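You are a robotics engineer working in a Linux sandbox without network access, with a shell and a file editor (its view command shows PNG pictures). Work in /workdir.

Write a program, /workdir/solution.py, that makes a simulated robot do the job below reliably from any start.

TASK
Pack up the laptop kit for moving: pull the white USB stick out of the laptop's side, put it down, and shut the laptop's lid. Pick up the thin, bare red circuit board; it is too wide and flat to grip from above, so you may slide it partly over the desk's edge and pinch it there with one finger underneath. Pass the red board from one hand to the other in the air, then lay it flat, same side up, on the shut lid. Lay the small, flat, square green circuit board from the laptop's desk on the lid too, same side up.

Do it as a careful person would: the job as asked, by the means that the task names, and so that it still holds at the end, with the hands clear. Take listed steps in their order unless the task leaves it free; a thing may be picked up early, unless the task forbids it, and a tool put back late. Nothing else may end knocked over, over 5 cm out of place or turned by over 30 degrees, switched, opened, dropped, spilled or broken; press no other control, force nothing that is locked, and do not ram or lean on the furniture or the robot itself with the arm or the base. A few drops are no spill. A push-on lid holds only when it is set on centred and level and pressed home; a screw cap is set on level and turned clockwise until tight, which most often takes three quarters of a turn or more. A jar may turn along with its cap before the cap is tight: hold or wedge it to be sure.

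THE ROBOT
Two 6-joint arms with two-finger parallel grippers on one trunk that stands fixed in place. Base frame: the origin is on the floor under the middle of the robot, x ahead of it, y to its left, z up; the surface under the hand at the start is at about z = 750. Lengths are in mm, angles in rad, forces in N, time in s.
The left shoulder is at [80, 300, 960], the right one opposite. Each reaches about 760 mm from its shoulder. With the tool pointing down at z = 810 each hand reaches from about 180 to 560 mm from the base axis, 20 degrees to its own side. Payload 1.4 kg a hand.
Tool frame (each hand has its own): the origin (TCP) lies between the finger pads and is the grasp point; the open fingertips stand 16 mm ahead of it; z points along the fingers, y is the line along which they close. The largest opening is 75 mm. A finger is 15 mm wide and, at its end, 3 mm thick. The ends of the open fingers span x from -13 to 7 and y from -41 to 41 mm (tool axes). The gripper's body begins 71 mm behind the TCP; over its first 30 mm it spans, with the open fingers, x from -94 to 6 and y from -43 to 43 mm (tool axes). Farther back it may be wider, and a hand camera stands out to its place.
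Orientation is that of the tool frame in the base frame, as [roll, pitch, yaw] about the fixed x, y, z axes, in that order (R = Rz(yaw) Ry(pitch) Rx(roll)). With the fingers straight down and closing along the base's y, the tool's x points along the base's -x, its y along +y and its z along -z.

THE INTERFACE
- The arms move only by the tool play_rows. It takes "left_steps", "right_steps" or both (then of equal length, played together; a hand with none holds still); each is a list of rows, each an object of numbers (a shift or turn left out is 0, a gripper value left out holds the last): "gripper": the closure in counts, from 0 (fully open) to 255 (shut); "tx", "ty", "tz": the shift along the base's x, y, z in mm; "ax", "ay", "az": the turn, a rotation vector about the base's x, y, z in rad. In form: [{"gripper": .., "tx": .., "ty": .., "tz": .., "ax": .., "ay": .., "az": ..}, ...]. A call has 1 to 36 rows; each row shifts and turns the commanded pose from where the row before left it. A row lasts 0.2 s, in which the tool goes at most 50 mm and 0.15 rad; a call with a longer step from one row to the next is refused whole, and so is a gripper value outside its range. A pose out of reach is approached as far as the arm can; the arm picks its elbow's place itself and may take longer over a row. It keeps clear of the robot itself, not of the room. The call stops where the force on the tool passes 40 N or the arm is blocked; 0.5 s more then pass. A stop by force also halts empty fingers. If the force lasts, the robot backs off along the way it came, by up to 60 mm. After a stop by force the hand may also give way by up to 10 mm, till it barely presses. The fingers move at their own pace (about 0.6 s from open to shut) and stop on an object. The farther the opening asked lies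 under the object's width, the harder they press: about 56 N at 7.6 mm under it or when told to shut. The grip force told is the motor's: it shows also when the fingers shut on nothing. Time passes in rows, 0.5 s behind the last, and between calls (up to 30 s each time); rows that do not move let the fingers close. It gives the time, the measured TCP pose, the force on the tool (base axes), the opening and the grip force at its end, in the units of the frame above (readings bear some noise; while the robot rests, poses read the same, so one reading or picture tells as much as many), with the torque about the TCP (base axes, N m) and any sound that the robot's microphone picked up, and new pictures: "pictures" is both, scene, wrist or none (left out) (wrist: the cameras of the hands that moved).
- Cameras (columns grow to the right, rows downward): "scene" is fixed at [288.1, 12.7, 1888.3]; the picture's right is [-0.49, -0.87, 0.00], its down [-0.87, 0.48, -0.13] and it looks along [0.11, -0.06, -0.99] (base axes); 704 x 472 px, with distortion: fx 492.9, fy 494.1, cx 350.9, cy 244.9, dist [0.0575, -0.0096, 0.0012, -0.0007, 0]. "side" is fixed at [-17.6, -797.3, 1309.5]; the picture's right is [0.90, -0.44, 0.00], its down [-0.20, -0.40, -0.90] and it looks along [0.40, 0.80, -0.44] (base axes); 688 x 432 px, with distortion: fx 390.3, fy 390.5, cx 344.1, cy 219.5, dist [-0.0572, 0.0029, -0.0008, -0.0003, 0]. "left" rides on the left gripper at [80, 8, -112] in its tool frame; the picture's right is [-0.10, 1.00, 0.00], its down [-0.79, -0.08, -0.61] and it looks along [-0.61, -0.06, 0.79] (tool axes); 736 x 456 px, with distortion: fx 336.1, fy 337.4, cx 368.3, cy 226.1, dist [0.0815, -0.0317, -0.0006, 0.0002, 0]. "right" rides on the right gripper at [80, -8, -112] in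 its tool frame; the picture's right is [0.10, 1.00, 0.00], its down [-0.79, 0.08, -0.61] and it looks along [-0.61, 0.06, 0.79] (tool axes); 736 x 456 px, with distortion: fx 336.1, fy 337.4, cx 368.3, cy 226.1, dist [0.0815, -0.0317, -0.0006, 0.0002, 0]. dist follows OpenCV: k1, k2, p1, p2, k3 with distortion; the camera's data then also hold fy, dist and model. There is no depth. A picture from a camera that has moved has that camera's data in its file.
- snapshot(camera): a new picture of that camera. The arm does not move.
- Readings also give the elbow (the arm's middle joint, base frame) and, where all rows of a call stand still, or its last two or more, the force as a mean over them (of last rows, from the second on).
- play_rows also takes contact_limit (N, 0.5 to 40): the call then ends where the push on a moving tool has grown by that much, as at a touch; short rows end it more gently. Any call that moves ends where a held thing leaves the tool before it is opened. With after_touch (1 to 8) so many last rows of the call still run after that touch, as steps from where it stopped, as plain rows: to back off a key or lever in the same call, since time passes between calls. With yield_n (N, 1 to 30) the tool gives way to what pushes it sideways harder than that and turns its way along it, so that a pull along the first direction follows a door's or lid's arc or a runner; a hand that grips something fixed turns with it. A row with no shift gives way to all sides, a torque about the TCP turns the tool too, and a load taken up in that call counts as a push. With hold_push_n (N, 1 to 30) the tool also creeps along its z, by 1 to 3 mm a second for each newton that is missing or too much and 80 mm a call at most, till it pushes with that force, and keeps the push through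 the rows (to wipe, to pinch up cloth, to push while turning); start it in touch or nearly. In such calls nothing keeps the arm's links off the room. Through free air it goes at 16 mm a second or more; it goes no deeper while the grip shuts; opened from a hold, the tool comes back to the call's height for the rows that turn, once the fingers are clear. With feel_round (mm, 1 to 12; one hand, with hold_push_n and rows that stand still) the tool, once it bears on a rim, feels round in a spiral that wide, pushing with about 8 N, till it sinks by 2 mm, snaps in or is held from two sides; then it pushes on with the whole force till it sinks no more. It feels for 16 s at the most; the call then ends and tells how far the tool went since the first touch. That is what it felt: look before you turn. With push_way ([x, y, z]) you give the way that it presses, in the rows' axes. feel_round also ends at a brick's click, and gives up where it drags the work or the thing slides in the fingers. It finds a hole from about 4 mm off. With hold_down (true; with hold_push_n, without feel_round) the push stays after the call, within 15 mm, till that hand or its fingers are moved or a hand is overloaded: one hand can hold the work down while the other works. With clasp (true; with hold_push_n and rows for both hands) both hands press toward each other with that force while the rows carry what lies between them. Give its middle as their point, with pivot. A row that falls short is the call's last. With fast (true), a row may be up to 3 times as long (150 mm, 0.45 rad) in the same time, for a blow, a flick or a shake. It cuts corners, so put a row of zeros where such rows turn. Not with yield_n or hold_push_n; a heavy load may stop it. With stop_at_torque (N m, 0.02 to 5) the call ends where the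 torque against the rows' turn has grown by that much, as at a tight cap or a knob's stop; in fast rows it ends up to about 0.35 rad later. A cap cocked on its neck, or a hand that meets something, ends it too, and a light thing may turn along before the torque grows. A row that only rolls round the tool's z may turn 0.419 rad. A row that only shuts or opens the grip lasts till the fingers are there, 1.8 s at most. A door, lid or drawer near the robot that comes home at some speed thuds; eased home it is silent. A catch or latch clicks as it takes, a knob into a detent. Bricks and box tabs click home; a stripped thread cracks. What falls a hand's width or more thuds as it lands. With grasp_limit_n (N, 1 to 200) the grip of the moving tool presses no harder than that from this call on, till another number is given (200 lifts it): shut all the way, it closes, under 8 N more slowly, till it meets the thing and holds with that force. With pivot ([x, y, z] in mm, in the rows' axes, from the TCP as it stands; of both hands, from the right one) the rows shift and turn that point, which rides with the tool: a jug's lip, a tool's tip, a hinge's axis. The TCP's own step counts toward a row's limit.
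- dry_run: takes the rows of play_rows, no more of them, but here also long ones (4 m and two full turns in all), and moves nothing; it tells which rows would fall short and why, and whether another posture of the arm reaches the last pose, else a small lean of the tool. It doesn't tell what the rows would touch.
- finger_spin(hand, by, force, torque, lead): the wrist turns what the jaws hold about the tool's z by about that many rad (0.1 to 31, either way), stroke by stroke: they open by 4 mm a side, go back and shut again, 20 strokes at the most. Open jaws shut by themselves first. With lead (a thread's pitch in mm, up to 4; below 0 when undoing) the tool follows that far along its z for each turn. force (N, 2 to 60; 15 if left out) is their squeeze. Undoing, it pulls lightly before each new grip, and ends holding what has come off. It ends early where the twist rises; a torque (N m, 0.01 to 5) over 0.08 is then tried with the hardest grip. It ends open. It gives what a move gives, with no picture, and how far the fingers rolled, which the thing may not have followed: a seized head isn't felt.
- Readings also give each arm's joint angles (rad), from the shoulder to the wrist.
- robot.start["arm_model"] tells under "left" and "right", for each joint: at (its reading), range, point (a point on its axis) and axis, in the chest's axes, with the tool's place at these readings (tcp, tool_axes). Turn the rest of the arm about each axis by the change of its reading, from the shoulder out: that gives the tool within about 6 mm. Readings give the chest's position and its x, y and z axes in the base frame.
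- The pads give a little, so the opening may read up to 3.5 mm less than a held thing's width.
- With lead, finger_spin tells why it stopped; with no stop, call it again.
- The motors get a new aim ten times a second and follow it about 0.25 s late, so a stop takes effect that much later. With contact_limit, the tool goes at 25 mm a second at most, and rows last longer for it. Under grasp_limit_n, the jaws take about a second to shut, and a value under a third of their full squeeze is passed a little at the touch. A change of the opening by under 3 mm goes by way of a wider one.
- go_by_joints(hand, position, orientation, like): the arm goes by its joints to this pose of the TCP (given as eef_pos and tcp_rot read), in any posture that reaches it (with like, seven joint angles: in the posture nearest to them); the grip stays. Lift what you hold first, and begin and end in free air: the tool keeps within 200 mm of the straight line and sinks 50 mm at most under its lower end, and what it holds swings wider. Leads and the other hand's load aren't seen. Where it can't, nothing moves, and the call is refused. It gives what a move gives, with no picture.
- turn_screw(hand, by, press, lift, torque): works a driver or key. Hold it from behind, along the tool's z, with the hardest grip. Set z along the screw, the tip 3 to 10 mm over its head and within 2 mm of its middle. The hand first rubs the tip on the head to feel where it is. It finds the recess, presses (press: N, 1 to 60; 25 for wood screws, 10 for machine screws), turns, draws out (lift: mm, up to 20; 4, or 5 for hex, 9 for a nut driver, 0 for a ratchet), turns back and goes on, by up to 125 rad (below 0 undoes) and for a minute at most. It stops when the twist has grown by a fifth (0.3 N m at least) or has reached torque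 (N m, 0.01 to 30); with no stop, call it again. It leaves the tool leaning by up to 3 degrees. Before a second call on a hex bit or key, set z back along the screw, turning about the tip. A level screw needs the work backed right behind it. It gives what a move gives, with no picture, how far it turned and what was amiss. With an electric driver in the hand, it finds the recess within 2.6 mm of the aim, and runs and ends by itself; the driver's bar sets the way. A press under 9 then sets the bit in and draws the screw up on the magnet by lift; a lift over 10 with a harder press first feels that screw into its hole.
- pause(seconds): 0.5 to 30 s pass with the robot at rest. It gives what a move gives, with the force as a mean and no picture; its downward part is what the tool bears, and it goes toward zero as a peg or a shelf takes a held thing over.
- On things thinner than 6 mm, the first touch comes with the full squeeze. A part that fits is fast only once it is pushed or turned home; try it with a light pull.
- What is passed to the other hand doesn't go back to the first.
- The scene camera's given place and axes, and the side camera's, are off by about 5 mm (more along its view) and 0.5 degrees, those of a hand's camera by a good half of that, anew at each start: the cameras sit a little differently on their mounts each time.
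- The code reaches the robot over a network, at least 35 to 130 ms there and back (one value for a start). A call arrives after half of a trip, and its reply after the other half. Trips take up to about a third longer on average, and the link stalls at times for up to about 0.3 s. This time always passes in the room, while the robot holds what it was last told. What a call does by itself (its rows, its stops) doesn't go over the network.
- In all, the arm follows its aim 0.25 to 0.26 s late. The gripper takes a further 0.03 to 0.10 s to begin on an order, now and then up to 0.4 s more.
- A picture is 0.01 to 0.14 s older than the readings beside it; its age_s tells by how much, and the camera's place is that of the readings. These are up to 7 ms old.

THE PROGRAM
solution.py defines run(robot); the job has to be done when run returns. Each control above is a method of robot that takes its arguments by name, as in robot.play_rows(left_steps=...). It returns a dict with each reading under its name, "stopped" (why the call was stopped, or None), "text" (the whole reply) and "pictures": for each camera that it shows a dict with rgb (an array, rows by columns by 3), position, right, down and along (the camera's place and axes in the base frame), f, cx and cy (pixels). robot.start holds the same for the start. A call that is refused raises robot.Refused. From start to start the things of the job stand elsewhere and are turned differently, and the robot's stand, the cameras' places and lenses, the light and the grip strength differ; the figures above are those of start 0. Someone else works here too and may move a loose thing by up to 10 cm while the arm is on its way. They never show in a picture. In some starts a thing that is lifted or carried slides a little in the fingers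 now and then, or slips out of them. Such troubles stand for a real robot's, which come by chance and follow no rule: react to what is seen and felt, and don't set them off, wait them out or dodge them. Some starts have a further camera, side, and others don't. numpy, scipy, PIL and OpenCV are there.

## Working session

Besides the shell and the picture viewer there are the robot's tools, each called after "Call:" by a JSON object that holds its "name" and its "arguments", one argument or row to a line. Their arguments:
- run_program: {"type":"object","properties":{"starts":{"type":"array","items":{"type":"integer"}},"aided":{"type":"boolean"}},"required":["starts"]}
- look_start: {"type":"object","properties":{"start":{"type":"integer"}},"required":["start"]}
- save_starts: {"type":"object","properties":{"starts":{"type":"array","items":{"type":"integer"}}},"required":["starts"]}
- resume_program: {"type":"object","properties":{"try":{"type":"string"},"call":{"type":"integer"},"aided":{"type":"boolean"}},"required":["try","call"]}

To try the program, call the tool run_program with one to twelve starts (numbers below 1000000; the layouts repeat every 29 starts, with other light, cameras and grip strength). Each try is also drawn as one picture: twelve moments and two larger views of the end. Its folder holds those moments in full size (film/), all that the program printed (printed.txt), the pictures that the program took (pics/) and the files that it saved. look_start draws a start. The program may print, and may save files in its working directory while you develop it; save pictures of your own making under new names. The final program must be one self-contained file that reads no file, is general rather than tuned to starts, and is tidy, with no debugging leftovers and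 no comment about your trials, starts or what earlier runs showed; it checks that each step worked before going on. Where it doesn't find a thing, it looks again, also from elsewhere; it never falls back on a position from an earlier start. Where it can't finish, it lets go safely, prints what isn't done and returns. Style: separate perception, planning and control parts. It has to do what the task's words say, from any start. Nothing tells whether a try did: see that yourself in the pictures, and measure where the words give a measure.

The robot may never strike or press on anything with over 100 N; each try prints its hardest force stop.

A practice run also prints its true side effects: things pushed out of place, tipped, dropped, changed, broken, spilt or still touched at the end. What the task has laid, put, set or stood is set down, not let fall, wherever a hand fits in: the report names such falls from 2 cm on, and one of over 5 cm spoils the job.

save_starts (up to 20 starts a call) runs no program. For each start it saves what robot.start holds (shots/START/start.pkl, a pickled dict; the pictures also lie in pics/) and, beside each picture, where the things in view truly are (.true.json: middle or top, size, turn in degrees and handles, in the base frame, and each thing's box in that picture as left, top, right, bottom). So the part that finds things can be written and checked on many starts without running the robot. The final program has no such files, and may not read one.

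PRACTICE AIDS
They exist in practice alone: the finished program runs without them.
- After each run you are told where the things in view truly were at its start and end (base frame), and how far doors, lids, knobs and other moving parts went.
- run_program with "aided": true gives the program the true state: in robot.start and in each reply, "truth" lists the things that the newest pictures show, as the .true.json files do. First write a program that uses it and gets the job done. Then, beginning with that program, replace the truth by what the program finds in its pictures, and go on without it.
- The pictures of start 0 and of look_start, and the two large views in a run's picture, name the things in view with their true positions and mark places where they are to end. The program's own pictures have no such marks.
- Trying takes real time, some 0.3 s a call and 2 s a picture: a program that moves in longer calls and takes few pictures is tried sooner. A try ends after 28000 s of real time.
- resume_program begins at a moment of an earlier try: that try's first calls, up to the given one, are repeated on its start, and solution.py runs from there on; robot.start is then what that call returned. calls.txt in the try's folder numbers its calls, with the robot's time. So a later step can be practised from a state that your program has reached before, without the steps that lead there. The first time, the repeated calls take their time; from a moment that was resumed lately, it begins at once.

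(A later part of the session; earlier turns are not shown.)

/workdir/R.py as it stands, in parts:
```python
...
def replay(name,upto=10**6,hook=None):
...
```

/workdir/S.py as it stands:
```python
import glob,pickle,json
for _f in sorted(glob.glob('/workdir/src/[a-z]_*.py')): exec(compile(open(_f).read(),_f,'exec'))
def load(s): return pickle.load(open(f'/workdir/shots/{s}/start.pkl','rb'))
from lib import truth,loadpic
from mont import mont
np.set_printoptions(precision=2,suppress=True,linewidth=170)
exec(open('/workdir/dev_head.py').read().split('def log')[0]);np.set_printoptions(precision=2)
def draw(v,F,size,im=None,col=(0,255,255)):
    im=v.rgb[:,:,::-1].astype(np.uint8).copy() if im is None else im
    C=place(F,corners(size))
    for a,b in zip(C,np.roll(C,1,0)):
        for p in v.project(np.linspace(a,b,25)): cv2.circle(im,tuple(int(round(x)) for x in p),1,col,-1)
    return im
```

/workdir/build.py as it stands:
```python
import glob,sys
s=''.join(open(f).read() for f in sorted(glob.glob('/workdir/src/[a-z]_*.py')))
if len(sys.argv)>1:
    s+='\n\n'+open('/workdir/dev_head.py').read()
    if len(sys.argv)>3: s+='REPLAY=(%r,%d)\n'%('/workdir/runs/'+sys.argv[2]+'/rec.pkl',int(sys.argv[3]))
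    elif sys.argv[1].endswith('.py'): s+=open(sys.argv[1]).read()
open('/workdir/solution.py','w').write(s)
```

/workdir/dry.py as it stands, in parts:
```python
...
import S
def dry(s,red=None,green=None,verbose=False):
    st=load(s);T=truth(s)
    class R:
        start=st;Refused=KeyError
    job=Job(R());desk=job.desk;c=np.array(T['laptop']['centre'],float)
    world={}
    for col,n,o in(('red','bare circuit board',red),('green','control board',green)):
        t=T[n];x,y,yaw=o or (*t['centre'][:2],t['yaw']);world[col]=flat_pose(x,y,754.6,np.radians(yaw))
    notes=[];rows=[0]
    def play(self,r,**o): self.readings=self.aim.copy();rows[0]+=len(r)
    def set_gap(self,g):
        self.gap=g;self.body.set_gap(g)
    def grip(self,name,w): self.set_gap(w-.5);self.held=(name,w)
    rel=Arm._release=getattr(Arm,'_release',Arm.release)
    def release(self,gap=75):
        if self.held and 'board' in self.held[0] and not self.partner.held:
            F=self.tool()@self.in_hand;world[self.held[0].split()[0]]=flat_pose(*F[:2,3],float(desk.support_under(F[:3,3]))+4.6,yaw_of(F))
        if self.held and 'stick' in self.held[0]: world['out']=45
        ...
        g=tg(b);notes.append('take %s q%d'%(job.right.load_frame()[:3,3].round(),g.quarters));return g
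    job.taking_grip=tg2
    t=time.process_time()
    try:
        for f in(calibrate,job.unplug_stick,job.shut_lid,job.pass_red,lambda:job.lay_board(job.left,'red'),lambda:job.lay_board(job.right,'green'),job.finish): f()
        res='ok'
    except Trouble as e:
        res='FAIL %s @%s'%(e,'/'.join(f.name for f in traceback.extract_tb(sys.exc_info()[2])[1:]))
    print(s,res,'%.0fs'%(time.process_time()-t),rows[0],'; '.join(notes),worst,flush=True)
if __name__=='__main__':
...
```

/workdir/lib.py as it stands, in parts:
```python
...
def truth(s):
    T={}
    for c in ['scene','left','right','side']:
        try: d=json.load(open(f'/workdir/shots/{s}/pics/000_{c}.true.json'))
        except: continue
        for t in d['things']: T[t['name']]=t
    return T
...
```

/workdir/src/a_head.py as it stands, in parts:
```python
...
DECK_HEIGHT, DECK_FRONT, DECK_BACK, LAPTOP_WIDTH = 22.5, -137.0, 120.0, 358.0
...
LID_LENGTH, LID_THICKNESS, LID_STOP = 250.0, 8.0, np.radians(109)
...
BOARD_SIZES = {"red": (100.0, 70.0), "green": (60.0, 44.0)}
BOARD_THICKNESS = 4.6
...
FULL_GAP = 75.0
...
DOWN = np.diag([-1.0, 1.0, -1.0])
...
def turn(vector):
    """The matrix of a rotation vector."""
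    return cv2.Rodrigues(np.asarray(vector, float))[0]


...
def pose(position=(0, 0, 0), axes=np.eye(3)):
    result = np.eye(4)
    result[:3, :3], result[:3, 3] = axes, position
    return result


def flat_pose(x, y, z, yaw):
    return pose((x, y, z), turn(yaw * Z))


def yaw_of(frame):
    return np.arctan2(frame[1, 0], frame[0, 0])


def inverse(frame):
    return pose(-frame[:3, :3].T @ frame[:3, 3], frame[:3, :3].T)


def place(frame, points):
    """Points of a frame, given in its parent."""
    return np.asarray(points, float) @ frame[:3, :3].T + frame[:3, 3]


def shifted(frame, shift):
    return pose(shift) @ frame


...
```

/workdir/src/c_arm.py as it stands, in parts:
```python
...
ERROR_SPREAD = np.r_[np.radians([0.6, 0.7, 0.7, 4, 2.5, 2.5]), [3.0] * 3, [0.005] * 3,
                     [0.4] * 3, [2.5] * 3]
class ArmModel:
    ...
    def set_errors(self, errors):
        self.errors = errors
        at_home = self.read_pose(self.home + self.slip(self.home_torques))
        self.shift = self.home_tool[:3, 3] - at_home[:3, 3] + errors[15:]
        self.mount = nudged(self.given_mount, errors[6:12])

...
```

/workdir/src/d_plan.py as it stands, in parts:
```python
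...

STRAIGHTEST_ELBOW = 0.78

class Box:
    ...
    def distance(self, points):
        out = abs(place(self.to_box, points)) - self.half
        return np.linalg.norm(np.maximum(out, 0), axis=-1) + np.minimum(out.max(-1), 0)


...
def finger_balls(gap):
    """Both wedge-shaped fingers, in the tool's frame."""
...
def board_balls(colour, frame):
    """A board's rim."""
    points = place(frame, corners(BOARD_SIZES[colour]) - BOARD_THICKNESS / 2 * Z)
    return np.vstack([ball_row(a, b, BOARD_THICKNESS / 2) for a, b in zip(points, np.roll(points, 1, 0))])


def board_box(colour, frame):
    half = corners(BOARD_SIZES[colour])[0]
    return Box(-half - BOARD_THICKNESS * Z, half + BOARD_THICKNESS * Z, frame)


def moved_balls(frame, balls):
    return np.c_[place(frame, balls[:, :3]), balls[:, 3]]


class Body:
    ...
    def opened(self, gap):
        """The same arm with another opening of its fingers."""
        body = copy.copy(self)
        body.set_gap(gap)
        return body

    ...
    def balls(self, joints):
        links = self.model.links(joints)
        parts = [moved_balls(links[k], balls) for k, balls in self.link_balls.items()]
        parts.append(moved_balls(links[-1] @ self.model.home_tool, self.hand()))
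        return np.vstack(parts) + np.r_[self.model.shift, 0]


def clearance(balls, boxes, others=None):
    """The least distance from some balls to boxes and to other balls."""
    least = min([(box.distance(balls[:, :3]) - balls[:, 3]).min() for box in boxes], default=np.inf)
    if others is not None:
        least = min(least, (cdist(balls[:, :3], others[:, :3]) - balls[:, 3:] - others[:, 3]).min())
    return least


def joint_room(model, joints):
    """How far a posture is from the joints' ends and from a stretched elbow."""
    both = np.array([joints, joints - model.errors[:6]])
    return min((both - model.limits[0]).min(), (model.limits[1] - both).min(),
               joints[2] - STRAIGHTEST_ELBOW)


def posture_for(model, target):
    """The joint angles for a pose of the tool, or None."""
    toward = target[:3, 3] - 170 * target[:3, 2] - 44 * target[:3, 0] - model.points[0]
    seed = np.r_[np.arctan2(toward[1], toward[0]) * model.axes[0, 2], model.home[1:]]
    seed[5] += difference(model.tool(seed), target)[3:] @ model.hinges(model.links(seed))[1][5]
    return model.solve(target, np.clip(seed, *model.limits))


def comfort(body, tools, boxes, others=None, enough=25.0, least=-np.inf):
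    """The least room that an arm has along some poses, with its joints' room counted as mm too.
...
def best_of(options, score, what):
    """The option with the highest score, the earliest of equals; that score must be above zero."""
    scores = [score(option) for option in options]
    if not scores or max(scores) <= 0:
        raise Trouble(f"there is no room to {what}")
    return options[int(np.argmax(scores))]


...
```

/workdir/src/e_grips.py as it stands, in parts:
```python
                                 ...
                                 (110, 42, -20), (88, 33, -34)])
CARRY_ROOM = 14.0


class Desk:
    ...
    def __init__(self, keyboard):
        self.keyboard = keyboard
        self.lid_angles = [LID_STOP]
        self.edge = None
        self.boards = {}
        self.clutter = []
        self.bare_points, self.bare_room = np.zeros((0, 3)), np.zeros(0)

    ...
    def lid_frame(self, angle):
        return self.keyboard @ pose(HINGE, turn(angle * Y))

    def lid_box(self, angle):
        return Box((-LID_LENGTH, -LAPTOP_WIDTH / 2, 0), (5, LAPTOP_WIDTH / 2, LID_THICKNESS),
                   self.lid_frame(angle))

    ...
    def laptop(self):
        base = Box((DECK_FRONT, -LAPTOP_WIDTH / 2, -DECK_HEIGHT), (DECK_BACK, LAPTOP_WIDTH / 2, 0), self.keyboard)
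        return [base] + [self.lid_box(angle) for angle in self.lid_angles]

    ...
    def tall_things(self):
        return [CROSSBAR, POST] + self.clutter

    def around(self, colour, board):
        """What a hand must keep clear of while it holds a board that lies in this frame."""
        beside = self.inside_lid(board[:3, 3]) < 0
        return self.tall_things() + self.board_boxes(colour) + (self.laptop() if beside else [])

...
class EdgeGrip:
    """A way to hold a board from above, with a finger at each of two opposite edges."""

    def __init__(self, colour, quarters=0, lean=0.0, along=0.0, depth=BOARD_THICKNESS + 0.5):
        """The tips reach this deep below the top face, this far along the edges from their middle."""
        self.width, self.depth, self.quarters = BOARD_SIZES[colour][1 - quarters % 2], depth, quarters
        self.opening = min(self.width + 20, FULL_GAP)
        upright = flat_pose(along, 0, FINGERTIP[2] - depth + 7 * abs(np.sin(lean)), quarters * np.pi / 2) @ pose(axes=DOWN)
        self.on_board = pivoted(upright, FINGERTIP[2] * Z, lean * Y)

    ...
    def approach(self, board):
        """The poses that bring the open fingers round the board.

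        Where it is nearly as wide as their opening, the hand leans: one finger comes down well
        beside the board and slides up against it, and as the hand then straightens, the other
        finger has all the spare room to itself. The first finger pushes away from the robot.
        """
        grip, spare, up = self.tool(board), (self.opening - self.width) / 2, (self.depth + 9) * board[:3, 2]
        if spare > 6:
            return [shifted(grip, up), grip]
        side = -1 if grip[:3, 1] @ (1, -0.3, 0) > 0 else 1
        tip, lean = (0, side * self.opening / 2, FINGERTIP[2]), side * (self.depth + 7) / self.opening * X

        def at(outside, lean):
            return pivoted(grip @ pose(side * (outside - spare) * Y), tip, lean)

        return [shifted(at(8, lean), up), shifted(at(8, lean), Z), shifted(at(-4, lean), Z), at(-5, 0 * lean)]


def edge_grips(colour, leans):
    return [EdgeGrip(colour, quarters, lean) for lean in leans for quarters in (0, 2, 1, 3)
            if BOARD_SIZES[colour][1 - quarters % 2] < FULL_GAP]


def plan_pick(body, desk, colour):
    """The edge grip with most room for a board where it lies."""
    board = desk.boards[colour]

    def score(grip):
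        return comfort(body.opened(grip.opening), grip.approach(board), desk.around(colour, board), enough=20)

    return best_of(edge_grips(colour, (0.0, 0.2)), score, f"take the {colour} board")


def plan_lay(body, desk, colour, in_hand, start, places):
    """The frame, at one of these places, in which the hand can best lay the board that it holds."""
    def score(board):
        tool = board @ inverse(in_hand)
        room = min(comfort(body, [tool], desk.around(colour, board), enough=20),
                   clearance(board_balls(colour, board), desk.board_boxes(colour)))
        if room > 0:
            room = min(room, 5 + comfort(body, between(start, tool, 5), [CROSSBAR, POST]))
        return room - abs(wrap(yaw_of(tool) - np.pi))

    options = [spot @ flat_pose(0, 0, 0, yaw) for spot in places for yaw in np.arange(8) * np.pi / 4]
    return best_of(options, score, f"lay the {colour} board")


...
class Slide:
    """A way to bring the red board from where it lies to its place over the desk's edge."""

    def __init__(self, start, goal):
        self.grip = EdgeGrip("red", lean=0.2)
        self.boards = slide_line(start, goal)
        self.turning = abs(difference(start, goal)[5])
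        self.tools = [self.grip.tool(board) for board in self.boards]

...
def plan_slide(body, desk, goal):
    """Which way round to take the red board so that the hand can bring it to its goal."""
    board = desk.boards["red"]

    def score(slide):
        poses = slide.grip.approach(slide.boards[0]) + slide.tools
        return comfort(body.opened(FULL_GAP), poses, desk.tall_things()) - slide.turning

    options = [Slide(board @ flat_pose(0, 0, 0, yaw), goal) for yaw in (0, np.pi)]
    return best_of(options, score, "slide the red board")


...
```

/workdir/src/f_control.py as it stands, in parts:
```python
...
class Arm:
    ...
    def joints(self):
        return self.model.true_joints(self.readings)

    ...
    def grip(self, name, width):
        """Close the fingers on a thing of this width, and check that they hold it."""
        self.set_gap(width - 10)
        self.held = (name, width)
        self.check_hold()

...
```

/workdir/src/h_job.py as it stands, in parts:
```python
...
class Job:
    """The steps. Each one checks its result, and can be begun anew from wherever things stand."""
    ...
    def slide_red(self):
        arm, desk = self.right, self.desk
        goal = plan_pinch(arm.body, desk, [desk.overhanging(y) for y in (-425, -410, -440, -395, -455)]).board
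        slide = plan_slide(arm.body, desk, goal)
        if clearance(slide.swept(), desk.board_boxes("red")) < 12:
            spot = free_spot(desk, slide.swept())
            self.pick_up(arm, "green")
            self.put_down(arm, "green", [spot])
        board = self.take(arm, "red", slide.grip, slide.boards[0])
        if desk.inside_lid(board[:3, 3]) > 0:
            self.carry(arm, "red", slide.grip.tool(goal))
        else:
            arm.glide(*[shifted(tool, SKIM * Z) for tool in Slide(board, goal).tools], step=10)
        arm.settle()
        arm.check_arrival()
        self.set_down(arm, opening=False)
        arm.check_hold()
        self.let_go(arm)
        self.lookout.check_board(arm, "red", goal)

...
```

Call:
{"name": "run_program", "arguments": {
  "starts": [9,12,13,15,16,17,21,25],
  "aided": true
}}

```text
start 9: the program ran to its end; ended at 311 s after 162 calls; force stops 0; side effects: none; picture: runs/017_start9/film.png
truly, at the start (base frame, mm): white usb stick middle [486.0, 299.0, 761.0], turned 3.0 degrees; laptop lid middle [661.0, 98.0, 890.0], turned to 109.0 degrees (shut 0.0, open 109.0); bare circuit board middle [360.0, -203.0, 753.0], turned 17.0 degrees; laptop middle [494.0, 77.0, 761.0], turned 3.0 degrees; control board middle [349.0, -310.0, 755.0], turned -54.0 degrees; mouse receiver middle [448.0, 278.0, 761.0], turned 3.0 degrees; phone lead middle [383.0, 441.0, 758.0]; programmer lead middle [540.0, -216.0, 753.0]; laptop charging plug middle [571.0, 284.0, 761.0], turned 3.0 degrees; upload key middle [574.0, 251.0, 773.0], slid to -0.0 (shut 0.0, open 1.0); mouse middle [590.0, -335.0, 769.0], turned 0.0 degrees; phone lead connector middle [625.0, 348.0, 753.0], turned -59.0 degrees;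 phone lead plug middle [549.0, 525.0, 843.0], turned -28.0 degrees; phone charger middle [549.0, 525.0, 806.0], turned -28.0 degrees; chip programmer middle [635.0, -176.0, 756.0], turned -24.0 degrees; plain power strip middle [592.0, 501.0, 764.0], turned -28.0 degrees
truly, at the end (base frame, mm): white usb stick middle [485.0, 340.0, 754.0], turned 4.0 degrees; laptop lid middle [495.0, 88.0, 779.0], turned to -0.0 degrees (shut 0.0, open 109.0); bare circuit board middle [471.0, 140.0, 785.0], turned 3.0 degrees; laptop middle [494.0, 77.0, 761.0], turned 3.0 degrees; control board middle [452.0, -18.0, 787.0], turned 3.0 degrees; phone lead middle [383.0, 441.0, 758.0]; mouse receiver middle [448.0, 278.0, 761.0], turned 3.0 degrees; laptop charging plug middle [571.0, 284.0, 761.0], turned 3.0 degrees; programmer lead middle [540.0, -216.0, 753.0]; mouse middle [590.0, -335.0, 769.0], turned 0.0 degrees; phone lead plug middle [549.0, 525.0, 843.0], turned -28.0 degrees; phone charger middle [549.0, 525.0, 806.0], turned -28.0 degrees; phone lead connector middle [625.0, 348.0, 753.0], turned -59.0 degrees; plain power strip middle [592.0, 501.0, 764.0], turned -28.0 degrees; laptop charging lead middle [671.0, 386.0, 770.0]; chip programmer middle [635.0, -176.0, 756.0], turned -24.0 degrees
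truly, parts that move: laptop lid turns from 0 (shut) to 109 (open) degrees: 109 at the start, -0 to 109.1 on the way, -0 at the end; upload key slides from 0 (shut) to 1 (open) mm: -0 at the start, -0 to -0 on the way, -0 at the end; laptop power key slides from 0 (shut) to 1 (open) mm: -0 at the start, -0 to -0 on the way, -0 at the end; mouse wheel turns from 0 (shut) to 360 (open) degrees: 0 at the start, 0 to 0 on the way, 0 at the end
The laptop kit is packed.

start 12: the program ran to its end; ended at 306 s after 163 calls; force stops 0; side effects: none; picture: runs/017_start12/film.png
truly, at the start (base frame, mm): white usb stick middle [486.0, 249.0, 761.0], turned 3.0 degrees; laptop lid middle [661.0, 48.0, 890.0], turned to 109.0 degrees (shut 0.0, open 109.0); bare circuit board middle [316.0, -290.0, 753.0], turned 168.0 degrees; laptop middle [494.0, 27.0, 761.0], turned 3.0 degrees; control board middle [335.0, -402.0, 755.0], turned 76.0 degrees; mouse receiver middle [448.0, 228.0, 761.0], turned 3.0 degrees; phone lead middle [383.0, 391.0, 758.0]; programmer lead middle [540.0, -266.0, 753.0]; laptop charging plug middle [571.0, 234.0, 761.0], turned 3.0 degrees; upload key middle [574.0, 201.0, 773.0], slid to -0.0 (shut 0.0, open 1.0); phone lead plug middle [549.0, 475.0, 843.0], turned -28.0 degrees; mouse middle [590.0, -385.0, 769.0], turned 0.0 degrees; phone charger middle [549.0, 475.0, 806.0], turned -28.0 degrees; phone lead connector middle [625.0, 298.0, 753.0], turned -59.0 degrees; plain power strip middle [592.0, 451.0, 764.0], turned -28.0 degrees; chip programmer middle [635.0, -226.0, 756.0], turned -24.0 degrees
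truly, at the end (base frame, mm): white usb stick middle [483.0, 289.0, 754.0], turned 4.0 degrees; laptop lid middle [495.0, 38.0, 779.0], turned to -0.0 degrees (shut 0.0, open 109.0); bare circuit board middle [438.0, 134.0, 785.0], turned -177.0 degrees; laptop middle [494.0, 27.0, 761.0], turned 3.0 degrees; control board middle [454.0, -67.0, 787.0], turned 138.0 degrees; phone lead middle [383.0, 391.0, 758.0]; mouse receiver middle [448.0, 228.0, 761.0], turned 3.0 degrees; programmer lead middle [540.0, -266.0, 753.0]; phone charger middle [549.0, 475.0, 806.0], turned -28.0 degrees; laptop charging plug middle [571.0, 234.0, 761.0], turned 3.0 degrees; mouse middle [590.0, -385.0, 769.0], turned 0.0 degrees; plain power strip middle [592.0, 451.0, 764.0], turned -28.0 degrees; phone lead connector middle [625.0, 298.0, 753.0], turned -59.0 degrees; chip programmer middle [635.0, -226.0, 756.0], turned -24.0 degrees; laptop charging lead middle [671.0, 336.0, 770.0]; laptop mains plug middle [669.0, 414.0, 803.0], turned -28.0 degrees
truly, parts that move: laptop lid turns from 0 (shut) to 109 (open) degrees: 109 at the start, -0 to 109.1 on the way, -0 at the end; upload key slides from 0 (shut) to 1 (open) mm: -0 at the start, -0 to -0 on the way, -0 at the end; laptop power key slides from 0 (shut) to 1 (open) mm: -0 at the start, -0 to -0 on the way, -0 at the end; mouse wheel turns from 0 (shut) to 360 (open) degrees: 0 at the start, 0 to 0 on the way, 0 at the end
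The laptop kit is packed.

start 13: the program ran to its end; ended at 292 s after 143 calls; force stops 0; side effects: none; picture: runs/017_start13/film.png
truly, at the start (base frame, mm): white usb stick middle [486.0, 199.0, 761.0], turned 3.0 degrees; laptop lid middle [661.0, -2.0, 890.0], turned to 109.0 degrees (shut 0.0, open 109.0); bare circuit board middle [372.0, -294.0, 753.0], turned 153.0 degrees; laptop middle [494.0, -23.0, 761.0], turned 3.0 degrees; control board middle [442.0, -444.0, 755.0], turned -132.0 degrees; phone lead middle [383.0, 341.0, 758.0]; mouse receiver middle [448.0, 178.0, 761.0], turned 3.0 degrees; programmer lead middle [540.0, -316.0, 753.0]; phone lead plug middle [549.0, 425.0, 843.0], turned -28.0 degrees; phone charger middle [549.0, 425.0, 806.0], turned -28.0 degrees; laptop charging plug middle [571.0, 184.0, 761.0], turned 3.0 degrees; plain power strip middle [592.0, 401.0, 764.0], turned -28.0 degrees; upload key middle [574.0, 151.0, 773.0], slid to -0.0 (shut 0.0, open 1.0); mouse middle [590.0, -435.0, 769.0], turned 0.0 degrees; laptop power key middle [593.0, -164.0, 773.0], slid to -0.0 (shut 0.0, open 1.0); phone lead connector middle [625.0, 248.0, 753.0], turned -59.0 degrees
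truly, at the end (base frame, mm): white usb stick middle [481.0, 240.0, 754.0], turned 4.0 degrees; laptop lid middle [495.0, -12.0, 779.0], turned to -0.0 degrees (shut 0.0, open 109.0); bare circuit board middle [473.0, 41.0, 785.0], turned -132.0 degrees; laptop middle [494.0, -23.0, 761.0], turned 3.0 degrees; control board middle [483.0, -115.0, 787.0], turned 3.0 degrees; phone lead middle [383.0, 341.0, 758.0]; mouse receiver middle [448.0, 178.0, 761.0], turned 3.0 degrees; phone lead plug middle [549.0, 425.0, 843.0], turned -28.0 degrees; programmer lead middle [540.0, -316.0, 753.0]; phone charger middle [549.0, 425.0, 806.0], turned -28.0 degrees; plain power strip middle [592.0, 401.0, 764.0], turned -28.0 degrees; mouse middle [590.0, -435.0, 769.0], turned 0.0 degrees; laptop charging plug middle [571.0, 184.0, 761.0], turned 3.0 degrees; current sensor middle [255.0, 611.0, 754.0], turned 25.0 degrees; upload key middle [574.0, 151.0, 773.0], slid to -0.0 (shut 0.0, open 1.0); red load wire middle [293.0, 645.0, 785.0]
truly, parts that move: laptop lid turns from 0 (shut) to 109 (open) degrees: 109 at the start, -0 to 109.1 on the way, -0 at the end; upload key slides from 0 (shut) to 1 (open) mm: -0 at the start, -0 to -0 on the way, -0 at the end; laptop power key slides from 0 (shut) to 1 (open) mm: -0 at the start, -0 to -0 on the way, -0 at the end
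The laptop kit is packed.

start 15: the program ran to its end; ended at 305 s after 154 calls; force stops 0; side effects: none; picture: runs/017_start15/film.png
truly, at the start (base frame, mm): white usb stick middle [436.0, 249.0, 761.0], turned 3.0 degrees; laptop lid middle [611.0, 48.0, 890.0], turned to 109.0 degrees (shut 0.0, open 109.0); bare circuit board middle [292.0, -363.0, 753.0], turned 169.0 degrees; laptop middle [444.0, 27.0, 761.0], turned 3.0 degrees; control board middle [408.0, -404.0, 755.0], turned 84.0 degrees; mouse receiver middle [398.0, 228.0, 761.0], turned 3.0 degrees; programmer lead middle [490.0, -266.0, 753.0]; phone lead middle [333.0, 391.0, 758.0]; laptop charging plug middle [521.0, 234.0, 761.0], turned 3.0 degrees; upload key middle [524.0, 201.0, 773.0], slid to -0.0 (shut 0.0, open 1.0); mouse middle [540.0, -385.0, 769.0], turned 0.0 degrees; phone lead plug middle [499.0, 475.0, 843.0], turned -28.0 degrees; phone charger middle [499.0, 475.0, 806.0], turned -28.0 degrees; phone lead connector middle [575.0, 298.0, 753.0], turned -59.0 degrees; chip programmer middle [585.0, -226.0, 756.0], turned -24.0 degrees; plain power strip middle [542.0, 451.0, 764.0], turned -28.0 degrees
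truly, at the end (base frame, mm): white usb stick middle [433.0, 290.0, 754.0], turned 4.0 degrees; laptop lid middle [445.0, 38.0, 779.0], turned to -0.0 degrees (shut 0.0, open 109.0); bare circuit board middle [409.0, 90.0, 785.0], turned 3.0 degrees; laptop middle [444.0, 27.0, 761.0], turned 3.0 degrees; control board middle [432.0, -20.0, 787.0], turned 3.0 degrees; phone lead middle [333.0, 391.0, 758.0]; mouse receiver middle [398.0, 228.0, 761.0], turned 3.0 degrees; programmer lead middle [490.0, -266.0, 753.0]; phone lead plug middle [499.0, 475.0, 843.0], turned -28.0 degrees; phone charger middle [499.0, 475.0, 806.0], turned -28.0 degrees; laptop charging plug middle [521.0, 234.0, 761.0], turned 3.0 degrees; mouse middle [540.0, -385.0, 769.0], turned 0.0 degrees; plain power strip middle [542.0, 451.0, 764.0], turned -28.0 degrees; mouse wheel middle [571.0, -385.0, 773.0], turned to 0.0 degrees (shut 0.0, open 360.0); phone lead connector middle [575.0, 298.0, 753.0], turned -59.0 degrees; chip programmer middle [585.0, -226.0, 756.0], turned -24.0 degrees
truly, parts that move: laptop lid turns from 0 (shut) to 109 (open) degrees: 109 at the start, -0 to 109.1 on the way, -0 at the end; upload key slides from 0 (shut) to 1 (open) mm: -0 at the start, -0 to -0 on the way, -0 at the end; laptop power key slides from 0 (shut) to 1 (open) mm: -0 at the start, -0 to -0 on the way, -0 at the end; mouse wheel turns from 0 (shut) to 360 (open) degrees: 0 at the start, 0 to 0 on the way, 0 at the end
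The laptop kit is packed.

start 16: the program ran to its end; ended at 313 s after 159 calls; force stops 0; side effects: none; picture: runs/017_start16/film.png
truly, at the start (base frame, mm): white usb stick middle [436.0, 249.0, 761.0], turned 3.0 degrees; laptop lid middle [611.0, 48.0, 890.0], turned to 109.0 degrees (shut 0.0, open 109.0); bare circuit board middle [329.0, -285.0, 753.0], turned 63.0 degrees; laptop middle [444.0, 27.0, 761.0], turned 3.0 degrees; control board middle [281.0, -408.0, 755.0], turned -15.0 degrees; mouse receiver middle [398.0, 228.0, 761.0], turned 3.0 degrees; programmer lead middle [490.0, -266.0, 753.0]; phone lead middle [333.0, 391.0, 758.0]; laptop charging plug middle [521.0, 234.0, 761.0], turned 3.0 degrees; upload key middle [524.0, 201.0, 773.0], slid to -0.0 (shut 0.0, open 1.0); mouse middle [540.0, -385.0, 769.0], turned 0.0 degrees; phone lead plug middle [499.0, 475.0, 843.0], turned -28.0 degrees; phone charger middle [499.0, 475.0, 806.0], turned -28.0 degrees; phone lead connector middle [575.0, 298.0, 753.0], turned -59.0 degrees; chip programmer middle [585.0, -226.0, 756.0], turned -24.0 degrees; plain power strip middle [542.0, 451.0, 764.0], turned -28.0 degrees
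truly, at the end (base frame, mm): white usb stick middle [433.0, 291.0, 754.0], turned 3.0 degrees; laptop lid middle [445.0, 38.0, 779.0], turned to -0.0 degrees (shut 0.0, open 109.0); bare circuit board middle [416.0, 92.0, 785.0], turned -177.0 degrees; laptop middle [444.0, 27.0, 761.0], turned 3.0 degrees; control board middle [432.0, -22.0, 787.0], turned 3.0 degrees; phone lead middle [333.0, 391.0, 758.0]; mouse receiver middle [398.0, 228.0, 761.0], turned 3.0 degrees; programmer lead middle [490.0, -266.0, 753.0]; phone charger middle [499.0, 475.0, 806.0], turned -28.0 degrees; laptop charging plug middle [521.0, 234.0, 761.0], turned 3.0 degrees; mouse middle [540.0, -385.0, 769.0], turned 0.0 degrees; mouse wheel middle [571.0, -385.0, 773.0], turned to 0.0 degrees (shut 0.0, open 360.0); plain power strip middle [542.0, 451.0, 764.0], turned -28.0 degrees; phone lead connector middle [575.0, 298.0, 753.0], turned -59.0 degrees; chip programmer middle [585.0, -226.0, 756.0], turned -24.0 degrees; laptop charging lead middle [621.0, 336.0, 770.0]
truly, parts that move: laptop lid turns from 0 (shut) to 109 (open) degrees: 109 at the start, -0 to 109.1 on the way, -0 at the end; upload key slides from 0 (shut) to 1 (open) mm: -0 at the start, -0 to -0 on the way, -0 at the end; laptop power key slides from 0 (shut) to 1 (open) mm: -0 at the start, -0 to -0 on the way, -0 at the end; mouse wheel turns from 0 (shut) to 360 (open) degrees: 0 at the start, 0 to 0 on the way, 0 at the end
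The laptop kit is packed.

start 17: the program ran to its end; ended at 301 s after 157 calls; force stops 0; side effects: none; picture: runs/017_start17/film.png
truly, at the start (base frame, mm): white usb stick middle [436.0, 249.0, 761.0], turned 3.0 degrees; laptop lid middle [611.0, 48.0, 890.0], turned to 109.0 degrees (shut 0.0, open 109.0); bare circuit board middle [257.0, -273.0, 753.0], turned 17.0 degrees; laptop middle [444.0, 27.0, 761.0], turned 3.0 degrees; control board middle [383.0, -256.0, 755.0], turned -110.0 degrees; mouse receiver middle [398.0, 228.0, 761.0], turned 3.0 degrees; programmer lead middle [490.0, -266.0, 753.0]; phone lead middle [333.0, 391.0, 758.0]; laptop charging plug middle [521.0, 234.0, 761.0], turned 3.0 degrees; upload key middle [524.0, 201.0, 773.0], slid to -0.0 (shut 0.0, open 1.0); mouse middle [540.0, -385.0, 769.0], turned 0.0 degrees; phone lead plug middle [499.0, 475.0, 843.0], turned -28.0 degrees; phone charger middle [499.0, 475.0, 806.0], turned -28.0 degrees; phone lead connector middle [575.0, 298.0, 753.0], turned -59.0 degrees; chip programmer middle [585.0, -226.0, 756.0], turned -24.0 degrees; plain power strip middle [542.0, 451.0, 764.0], turned -28.0 degrees
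truly, at the end (base frame, mm): white usb stick middle [432.0, 293.0, 754.0], turned 4.0 degrees; laptop lid middle [445.0, 38.0, 779.0], turned to -0.0 degrees (shut 0.0, open 109.0); bare circuit board middle [421.0, 93.0, 785.0], turned -176.0 degrees; laptop middle [444.0, 27.0, 761.0], turned 3.0 degrees; control board middle [400.0, -20.0, 787.0], turned -177.0 degrees; phone lead middle [333.0, 391.0, 758.0]; mouse receiver middle [398.0, 228.0, 761.0], turned 3.0 degrees; programmer lead middle [490.0, -266.0, 753.0]; phone charger middle [499.0, 475.0, 806.0], turned -28.0 degrees; laptop charging plug middle [521.0, 234.0, 761.0], turned 3.0 degrees; mouse middle [540.0, -385.0, 769.0], turned 0.0 degrees; plain power strip middle [542.0, 451.0, 764.0], turned -28.0 degrees; mouse wheel middle [571.0, -385.0, 773.0], turned to 0.0 degrees (shut 0.0, open 360.0); phone lead connector middle [575.0, 298.0, 753.0], turned -59.0 degrees; chip programmer middle [585.0, -226.0, 756.0], turned -24.0 degrees; laptop mains plug middle [619.0, 414.0, 803.0], turned -28.0 degrees
truly, parts that move: laptop lid turns from 0 (shut) to 109 (open) degrees: 109 at the start, -0 to 109.1 on the way, -0 at the end; upload key slides from 0 (shut) to 1 (open) mm: -0 at the start, -0 to -0 on the way, -0 at the end; laptop power key slides from 0 (shut) to 1 (open) mm: -0 at the start, -0 to -0 on the way, -0 at the end; mouse wheel turns from 0 (shut) to 360 (open) degrees: 0 at the start, 0 to 0 on the way, 0 at the end
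The laptop kit is packed.

start 21: the program ran to its end; ended at 214 s after 125 calls; force stops 0; side effects: none; picture: runs/017_start21/film.png
truly, at the start (base frame, mm): white usb stick middle [436.0, 299.0, 761.0], turned 3.0 degrees; laptop lid middle [611.0, 98.0, 890.0], turned to 109.0 degrees (shut 0.0, open 109.0); bare circuit board middle [251.0, -227.0, 753.0], turned -89.0 degrees; laptop middle [444.0, 77.0, 761.0], turned 3.0 degrees; control board middle [346.0, -309.0, 755.0], turned -14.0 degrees; mouse receiver middle [398.0, 278.0, 761.0], turned 3.0 degrees; laptop charging plug middle [521.0, 284.0, 761.0], turned 3.0 degrees; upload key middle [524.0, 251.0, 773.0], slid to -0.0 (shut 0.0, open 1.0); programmer lead middle [490.0, -216.0, 753.0]; mouse middle [540.0, -335.0, 769.0], turned 0.0 degrees; phone lead middle [333.0, 441.0, 758.0]; mouse wheel middle [571.0, -335.0, 773.0], turned to 0.0 degrees (shut 0.0, open 360.0); phone lead connector middle [575.0, 348.0, 753.0], turned -59.0 degrees; phone lead plug middle [499.0, 525.0, 843.0], turned -28.0 degrees; phone charger middle [499.0, 525.0, 806.0], turned -28.0 degrees; chip programmer middle [585.0, -176.0, 756.0], turned -24.0 degrees
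truly, at the end (base frame, mm): white usb stick middle [433.0, 339.0, 754.0], turned 4.0 degrees; laptop lid middle [445.0, 88.0, 779.0], turned to -0.0 degrees (shut 0.0, open 109.0); bare circuit board middle [251.0, -227.0, 753.0], turned -89.0 degrees; laptop middle [444.0, 77.0, 761.0], turned 3.0 degrees; control board middle [346.0, -309.0, 755.0], turned -14.0 degrees; mouse receiver middle [398.0, 278.0, 761.0], turned 3.0 degrees; phone lead middle [333.0, 441.0, 758.0]; laptop charging plug middle [521.0, 284.0, 761.0], turned 3.0 degrees; upload key middle [524.0, 251.0, 773.0], slid to -0.0 (shut 0.0, open 1.0); programmer lead middle [490.0, -216.0, 753.0]; mouse middle [540.0, -335.0, 769.0], turned 0.0 degrees; phone lead plug middle [499.0, 525.0, 843.0], turned -28.0 degrees; mouse wheel middle [571.0, -335.0, 773.0], turned to 0.0 degrees (shut 0.0, open 360.0); phone charger middle [499.0, 525.0, 806.0], turned -28.0 degrees; phone lead connector middle [575.0, 348.0, 753.0], turned -59.0 degrees; plain power strip middle [542.0, 501.0, 764.0], turned -28.0 degrees
truly, parts that move: laptop lid turns from 0 (shut) to 109 (open) degrees: 109 at the start, -0 to 109.1 on the way, -0 at the end; upload key slides from 0 (shut) to 1 (open) mm: -0 at the start, -0 to -0 on the way, -0 at the end; mouse wheel turns from 0 (shut) to 360 (open) degrees: 0 at the start, 0 to 0 on the way, 0 at the end; laptop power key slides from 0 (shut) to 1 (open) mm: -0 at the start, -0 to -0 on the way, -0 at the end
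Trouble: there is no room to slide the red board.
Trouble: there is no room to slide the red board.
Trouble: there is no room to slide the red board.
Trouble: there is no room to slide the red board.
Trouble: there is no room to slide the red board.
Trouble: there is no room to slide the red board.
Not done: pick up the red board and pass it to the other hand; lay the red board on the lid; lay the green board on the lid; take the hands away.

start 25: the program ran to its end; ended at 287 s after 139 calls; force stops 0; side effects: none; picture: runs/017_start25/film.png
truly, at the start (base frame, mm): white usb stick middle [436.0, 249.0, 761.0], turned 3.0 degrees; laptop lid middle [611.0, 48.0, 890.0], turned to 109.0 degrees (shut 0.0, open 109.0); bare circuit board middle [338.0, -291.0, 753.0], turned -178.0 degrees; laptop middle [444.0, 27.0, 761.0], turned 3.0 degrees; control board middle [418.0, -392.0, 755.0], turned 174.0 degrees; mouse receiver middle [398.0, 228.0, 761.0], turned 3.0 degrees; programmer lead middle [490.0, -266.0, 753.0]; phone lead middle [333.0, 391.0, 758.0]; laptop charging plug middle [521.0, 234.0, 761.0], turned 3.0 degrees; upload key middle [524.0, 201.0, 773.0], slid to -0.0 (shut 0.0, open 1.0); mouse middle [540.0, -385.0, 769.0], turned 0.0 degrees; phone lead plug middle [499.0, 475.0, 843.0], turned -28.0 degrees; phone charger middle [499.0, 475.0, 806.0], turned -28.0 degrees; phone lead connector middle [575.0, 298.0, 753.0], turned -59.0 degrees; chip programmer middle [585.0, -226.0, 756.0], turned -24.0 degrees; plain power strip middle [542.0, 451.0, 764.0], turned -28.0 degrees
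truly, at the end (base frame, mm): white usb stick middle [433.0, 291.0, 754.0], turned 4.0 degrees; laptop lid middle [445.0, 38.0, 779.0], turned to -0.0 degrees (shut 0.0, open 109.0); bare circuit board middle [412.0, 92.0, 785.0], turned 3.0 degrees; laptop middle [444.0, 27.0, 761.0], turned 3.0 degrees; control board middle [404.0, -67.0, 787.0], turned -87.0 degrees; phone lead middle [333.0, 391.0, 758.0]; mouse receiver middle [398.0, 228.0, 761.0], turned 3.0 degrees; programmer lead middle [490.0, -266.0, 753.0]; phone lead plug middle [499.0, 475.0, 843.0], turned -28.0 degrees; phone charger middle [499.0, 475.0, 806.0], turned -28.0 degrees; laptop charging plug middle [521.0, 234.0, 761.0], turned 3.0 degrees; mouse middle [540.0, -385.0, 769.0], turned 0.0 degrees; upload key middle [524.0, 201.0, 773.0], slid to -0.0 (shut 0.0, open 1.0); mouse wheel middle [571.0, -385.0, 773.0], turned to 0.0 degrees (shut 0.0, open 360.0); plain power strip middle [542.0, 451.0, 764.0], turned -28.0 degrees; phone lead connector middle [575.0, 298.0, 753.0], turned -59.0 degrees
truly, parts that move: laptop lid turns from 0 (shut) to 109 (open) degrees: 109 at the start, -0 to 109.1 on the way, -0 at the end; upload key slides from 0 (shut) to 1 (open) mm: -0 at the start, -0 to -0 on the way, -0 at the end; laptop power key slides from 0 (shut) to 1 (open) mm: -0 at the start, -0 to -0 on the way, -0 at the end; mouse wheel turns from 0 (shut) to 360 (open) degrees: 0 at the start, 0 to 0 on the way, 0 at the end
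The laptop kit is packed.
```

```bash
cd /workdir && cat > t51.py <<'E'
from R import *
job,V=replay('017_start21',72);a=job.right;d=job.desk;b=d.boards['red'];print(b[:3,3],np.degrees(yaw_of(b)),np.degrees(a.model.errors[:6]))
body=a.body.opened(75)
for yaw in (0,np.pi):
  for lean in (0.4,0.2,0,-0.2,-0.4):
    g=EdgeGrip('red',lean=lean);B=b@flat_pose(0,0,0,yaw);o=[]
    for t in g.approach(B):
        q=posture_for(a.model,t);o.append(None if q is None else (round(joint_room(a.model,q),2),round(clearance(body.balls(q),d.tall_things()))))
    print(round(yaw,1),lean,o,q)
E
python3 t51.py | grep -v Trouble; grep -h "best_of" runs/017*/log.txt | awk '{k=$2" "$3" "$4; v=$(NF-4); if(!(k in m)||v<m[k])m[k]=v} END{for(k in m)print k,m[k]}'
```

```text
[ 249.36 -229.94  754.83] -89.27186626994528 [ 0.07 -0.06 -0.5  -1.04  1.26 -0.13]
0 0.4 [(np.float64(0.24), 0), (np.float64(0.23), 0), (np.float64(0.27), 12), (np.float64(0.43), 26)] [-0.21  0.37  2.61  0.26  1.18  1.33]
0 0.2 [(np.float64(0.2), 0), (np.float64(0.19), 0), (np.float64(0.23), 12), (np.float64(0.4), 25)] [-0.05  0.25  2.65  0.26  1.37  1.5 ]
0 0 [(np.float64(0.22), 0), (np.float64(0.2), 0), (np.float64(0.25), 12), (np.float64(0.38), 25)] [0.12 0.2  2.64 0.31 1.57 1.68]
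0 -0.2 [(np.float64(0.16), 0), (np.float64(0.16), 0), (np.float64(0.18), 12), (np.float64(0.2), 25)] [0.29 0.2  2.58 0.41 1.76 1.86]
0 -0.4 [None, None, None, (np.float64(0.01), 25)] [0.46 0.27 2.49 0.55 1.93 2.05]
3.1 0.4 [(np.float64(0.61), -1), (np.float64(0.6), -1), (np.float64(0.63), 11), (np.float64(0.76), 24)] [ 0.73  0.54  2.29  0.59  1.87 -0.81]
3.1 0.2 [(np.float64(0.47), -1), (np.float64(0.46), -1), (np.float64(0.49), 11), (np.float64(0.63), 24)] [ 0.63  0.39  2.42  0.45  1.73 -0.94]
3.1 0 [(np.float64(0.35), -1), (np.float64(0.33), -1), (np.float64(0.37), 11), (np.float64(0.52), 24)] [ 0.51  0.27  2.53  0.34  1.57 -1.07]
3.1 -0.2 [(np.float64(0.26), 0), (np.float64(0.24), -1), (np.float64(0.28), 11), (np.float64(0.44), 24)] [ 0.36  0.19  2.6   0.28  1.38 -1.22]
3.1 -0.4 [(np.float64(0.21), 0), (np.float64(0.19), 0), (np.float64(0.23), 12), (np.float64(0.4), 25)] [ 0.19  0.16  2.65  0.26  1.18 -1.38]
lay the green 19.3
shut the lid 12.0
take the green 12.0
pass the board 0.1
pinch the red 7.1
lay the red 19.2
slide the red -3.2
```

```bash
cd /workdir && python3 - <<'E'
p='src/e_grips.py';s=open(p).read()
s=s.replace('''    def __init__(self, colour, quarters=0, lean=0.0, along=0.0, depth=BOARD_THICKNESS + 0.5):
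        """The tips reach this deep below the top face, this far along the edges from their middle."""
''','''    def __init__(self, colour, quarters=0, lean=0.0, along=0.0, depth=BOARD_THICKNESS + 0.5, push=AWAY):
        """The tips reach this deep below the top face, this far along the edges from their middle."""
        self.push = push
''')
s=s.replace("The first finger pushes away from the robot.","The first finger is the one that faces along push.")
s=s.replace("grip[:3, 1] @ (1, -0.3, 0) > 0","grip[:3, 1] @ self.push > 0")
s=s.replace("CARRY_ROOM = 14.0\n","CARRY_ROOM = 14.0\nAWAY = np.array([1.0, -0.3, 0.0])\n")
s=s.replace('''    def __init__(self, start, goal):
        self.grip = EdgeGrip("red", lean=0.2)
''','''    def __init__(self, grip, start, goal):
        self.grip = grip
''')
old=s[s.index('''        return comfort(body.opened(FULL_GAP), poses, desk.tall_things()) - slide.turning'''):s.index('''    return best_of(options, score, "slide the red board")''')]
new='''        room = comfort(body.opened(FULL_GAP), poses, desk.tall_things(), enough=18)
        return room * (1 - 0.05 * slide.turning)

    options = [Slide(EdgeGrip("red", lean=lean, push=push), board @ flat_pose(0, 0, 0, yaw), goal)
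               for lean in (0.2, 0.0) for push in (AWAY, -AWAY) for yaw in (0, np.pi)]
'''
s=s.replace(old,new)
open(p,'w').write(s)
p='src/h_job.py';s=open(p).read()
s=s.replace("Slide(board, goal).tools","Slide(slide.grip, board, goal).tools")
open(p,'w').write(s)
p='dry.py';s=open(p).read()
s=s.replace("def dry(s,red=None,green=None,verbose=False):","def dry(s,red=None,green=None,rng=None):")
s=s.replace("    world={}\n","""    world={}
    if rng is not None:
        for a in(job.left,job.right):
            e=rng.normal(0,.6,18)*ERROR_SPREAD;a.model.set_errors(e)
""")
s=s.replace("    print(s,res,'%.0fs'%(time.process_time()-t),rows[0],'; '.join(notes),worst,flush=True)","    if rng is None or res!='ok': print(s,red,green,res,'%.0fs'%(time.process_time()-t),rows[0],'; '.join(notes),worst,flush=True)\n    return res")
open(p,'w').write(s)
E
cat > mc.py <<'E'
from dry import *
def case(k):
    rng=np.random.default_rng(k);s=k%29;T=truth(s);c=np.array(T['laptop']['centre'],float)
    while 1:
        B={}
        mv=rng.integers(2)
        for i,(col,n) in enumerate((('red','bare circuit board'),('green','control board'))):
            x,y=T[n]['centre'][:2];yaw=T[n]['yaw']
            if i==mv: r=rng.uniform(40,100);a=rng.uniform(0,6.28);x+=r*np.cos(a);y+=r*np.sin(a);yaw+=rng.uniform(-25,25)
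            B[col]=(round(x),round(y),round(yaw))
        F={col:flat_pose(x,y,754.6,np.radians(w)) for col,(x,y,w) in B.items()}
        P={col:board_balls(col,f) for col,f in F.items()}
        obst=[Box(c+(36,-447,-20),c+(156,-377,20)),Box((-130,-180,-20),(130,200,20),flat_pose(*c,.061))]
        lead=np.c_[np.linspace(c[:2]+(-23,-193),c[:2]+(75,-357),30),np.full(30,753),np.full(30,3)]
        col=('red','green')[mv];o=('green','red')[mv]
        if clearance(P[col],obst+[board_box(o,F[o])],lead)>8 and clearance(P[o],[board_box(col,F[col])])>5 and P[col][:,0].min()>c[0]-229-8: break
    return dry(s,B['red'],B['green'],rng)
if __name__=='__main__':
    ks=range(int(sys.argv[1]),int(sys.argv[2])) if len(sys.argv)==3 else map(int,sys.argv[1].split(','))
    n=0
    for k in ks:
        if case(k)!='ok': print('   case',k,flush=True);n+=1
    print('failed',n)
E
export OMP_NUM_THREADS=1; (timeout 560 python3 mc.py 0 45 > /tmp/d1.txt 2>&1 &) ; timeout 560 python3 mc.py 45 90 > /tmp/d2.txt 2>&1; sleep 10; cat /tmp/d1.txt /tmp/d2.txt | cut -c1-330
```

```text
9 (360, -203, 17) (420, -352, -36) FAIL there is no room to shut the lid @shut_lid/plan_lid/best/best_of 2s 301 shut lid -6.6/2 {'bar': (104, 'tour_keyboard'), 'joint': (6, 'tour_keyboard'), 'arm': (86, 'tour_keyboard')}
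   case 9
26 (359, -194, -137) (480, -271, -4) FAIL the left hand cannot reach its place @<lambda>/lay_board/put_down/set_down/let_go/glide 7s 654 shut lid 12/1; pinch red 12/27; slide red 17/1; pinch red 12/12; pass 0.17/12; take [ 335. -215.  794.] q0; take [ 335. -215.  794.] q0; lay red 20/24 {'bar': (27, 'pinch_red'), 'joint': (4, 'l
   case 26
failed 2
26 (359, -194, -137) (465, -246, -17) FAIL the left hand cannot reach its place @<lambda>/lay_board/put_down/set_down/let_go/glide 6s 656 shut lid 12/0; pinch red 15/25; slide red 17/1; pinch red 15/10; pass 0.15/14; take [ 335. -215.  808.] q0; take [ 335. -215.  808.] q0; lay red 20/24 {'bar': (22, 'pinch_red'), 'joint': (7, '
   case 55
3 (420, -197, -44) (310, -330, 87) FAIL the left hand cannot reach its place @<lambda>/lay_board/put_down/set_down/let_go/glide 7s 784 shut lid 12/1; pinch red 21/5; slide red 17/0; take green 20/0; lay green 19/7; pinch red 21/5; pass 0.16/8; take [ 335. -245.  804.] q0; take [ 335. -245.  804.] q0; lay red 20/24 {'bar': (34, '
   case 61
6 (269, -273, -94) (433, -371, -180) FAIL there is no room to take the green board @<lambda>/lay_board/pick_up/plan_pick/best/best_of 7s 831 shut lid 12/0; pinch red 20/38; slide red 17/1; pinch red 20/8; pass 0.085/37; take [ 340. -275.  790.] q2; take [ 340. -275.  790.] q2; lay red 20/4; take green -0.5/1 {'bar': (18, 'pinch_
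   case 64
failed 3
```

```bash
cd /workdir && cat > t52.py <<'E'
from dry import *
s=9;st=load(s);T=truth(s)
class R: start=st;Refused=KeyError
job=Job(R());d=job.desk;c=np.array(T['laptop']['centre'],float);a=job.left;a.body.set_gap(0)
d.keyboard=flat_pose(c[0]+10.6,c[1]+11.6,772.5,np.radians(3.48))
ch=Box(c+(55-22,448-22,-11),c+(55+22,448+22,117))
def hook(desk,angle,radius,yaw,inset,dip0):
    lid, box, fingers = desk.lid_frame(angle), desk.lid_box(angle), finger_balls(0)
    dip = np.interp(angle, np.radians([30, 100]), np.radians([75, dip0]))
    axes = desk.keyboard[:3, :3] @ turn(np.radians(yaw) * Z) @ turn((dip - np.pi / 2) * X) @ DOWN
    tool = pose(place(lid, (-radius, LAPTOP_WIDTH / 2 - inset, 90)), axes)
    for _ in range(20):
        tool = shifted(tool, -clearance(moved_balls(tool, fingers), [box]) * lid[:3, 2])
    return tool
for r,yaw,inset,dip0 in((185,41,32,5),(155,41,32,5),(155,48,32,5),(155,41,24,5),(155,41,32,-5),(155,41,32,15),(140,41,32,5),(170,48,32,0)):
    t=hook(d,LID_STOP,r,yaw,inset,dip0);b=shifted(t,12*d.lid_frame(LID_STOP)[:3,2]);o=[]
    for p in(b@pose(-95*Z),b@pose(-60*Z),b,t):
        q=posture_for(a.model,p);o.append(None if q is None else '%.2f/%.0f/%.0f'%(q[2],clearance(a.body.balls(q),[ch]),clearance(a.body.balls(q),d.laptop())))
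    L=inverse(d.lid_frame(LID_STOP));B=moved_balls(L@t,a.body.fingers);k=(d.lid_box(LID_STOP).distance(place(t,a.body.fingers[:,:3]))).argmin()
    print(r,yaw,inset,dip0,o,q,'touch',B[k,:3],a.body.fingers[k,:3])
E
python3 t52.py
```

```text
185 41 32 5 ['1.34/51/24', '1.21/63/8', '0.91/102/3', '1.03/100/-0'] [-0.17  1.19  1.03 -0.5   0.61  1.45] touch [-195.24  172.31    9.5 ] [  5.5 -17.5 -40. ]
155 41 32 5 ['1.40/26/24', '1.28/41/8', '1.00/86/3', '1.11/84/-0'] [-0.17  1.21  1.11 -0.6   0.61  1.45] touch [-165.24  172.31    9.5 ] [  5.5 -17.5 -40. ]
155 48 32 5 ['1.52/36/17', '1.38/52/10', '1.06/93/7', '1.16/91/-0'] [-0.16  1.2   1.16 -0.67  0.75  1.48] touch [-166.9  177.6    9.5] [  5.5 -22.5 -54. ]
155 41 24 5 ['1.39/23/33', '1.28/35/13', '1.00/79/10', '1.11/77/-0'] [-0.19  1.21  1.11 -0.6   0.59  1.44] touch [-165.24  180.31    8.72] [  5.5 -17.5 -40. ]
155 41 32 -5 ['1.33/-0/24', '1.22/25/10', '0.93/79/6', '1.06/76/-0'] [-0.17  1.35  1.06 -0.99  0.61  1.7 ] touch [-158.    174.62    9.5 ] [  5.5 -17.5 -40. ]
155 41 32 15 ['1.23/67/22', '1.12/73/13', '0.80/106/8', '0.94/104/-0'] [-0.16  1.2   0.94 -0.13  0.66  1.22] touch [-177.52  178.36    9.5 ] [  5.5 -22.5 -54. ]
140 41 32 5 ['1.43/15/24', '1.31/33/8', '1.04/80/3', '1.15/78/-0'] [-0.17  1.23  1.15 -0.65  0.61  1.44] touch [-150.24  172.31    9.5 ] [  5.5 -17.5 -40. ]
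170 48 32 0 ['1.49/30/17', '1.34/49/12', '1.01/93/8', '1.12/91/-0'] [-0.16  1.24  1.12 -0.79  0.74  1.57] touch [-177.01  179.05    9.5 ] [  5.5 -22.5 -54. ]
```

```bash
cd /workdir && python3 - <<'E'
p='src/d_plan.py';s=open(p).read()
s=s.replace("STRAIGHTEST_ELBOW = 0.78","STRAIGHTEST_ELBOW = 0.7").replace("joints[2] - STRAIGHTEST_ELBOW)","0.4 * (joints[2] - STRAIGHTEST_ELBOW))");open(p,'w').write(s)
p='src/e_grips.py';s=open(p).read()
s=s.replace("comfort(body, [tool], desk.around(colour, board), enough=20),","comfort(body, [tool, tool @ pose(-40 * Z)], desk.around(colour, board), enough=20),")
old=s[s.index("def edge_grips("):s.index("def plan_lay(")]
new='''def plan_pick(body, desk, colour):
    """The edge grip with most room for a board where it lies."""
    board, sizes = desk.boards[colour], BOARD_SIZES[colour]

    def score(grip):
        poses = grip.approach(board) + [shifted(grip.tool(board), 38 * Z)]
        return comfort(body.opened(grip.opening), poses, desk.around(colour, board), enough=15)

    options = [EdgeGrip(colour, quarters, lean) for lean in (0.0, 0.2, -0.2, 0.4) for quarters in (0, 2, 1, 3)
               if sizes[1 - quarters % 2] < FULL_GAP]
    return best_of(options, score, f"take the {colour} board")


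'''
s=s.replace(old,new);open(p,'w').write(s)
E
export OMP_NUM_THREADS=1; (timeout 560 python3 mc.py 9,26,55,61,64 > /tmp/d1.txt 2>&1;timeout 500 python3 mc.py 100 135 >> /tmp/d1.txt 2>&1 &) ; timeout 500 python3 mc.py 145 180 > /tmp/d2.txt 2>&1; sleep 10; cat /tmp/d1.txt /tmp/d2.txt | cut -c1-330; python3 build.py dev
```

```text
failed 0
failed 0
failed 0
```

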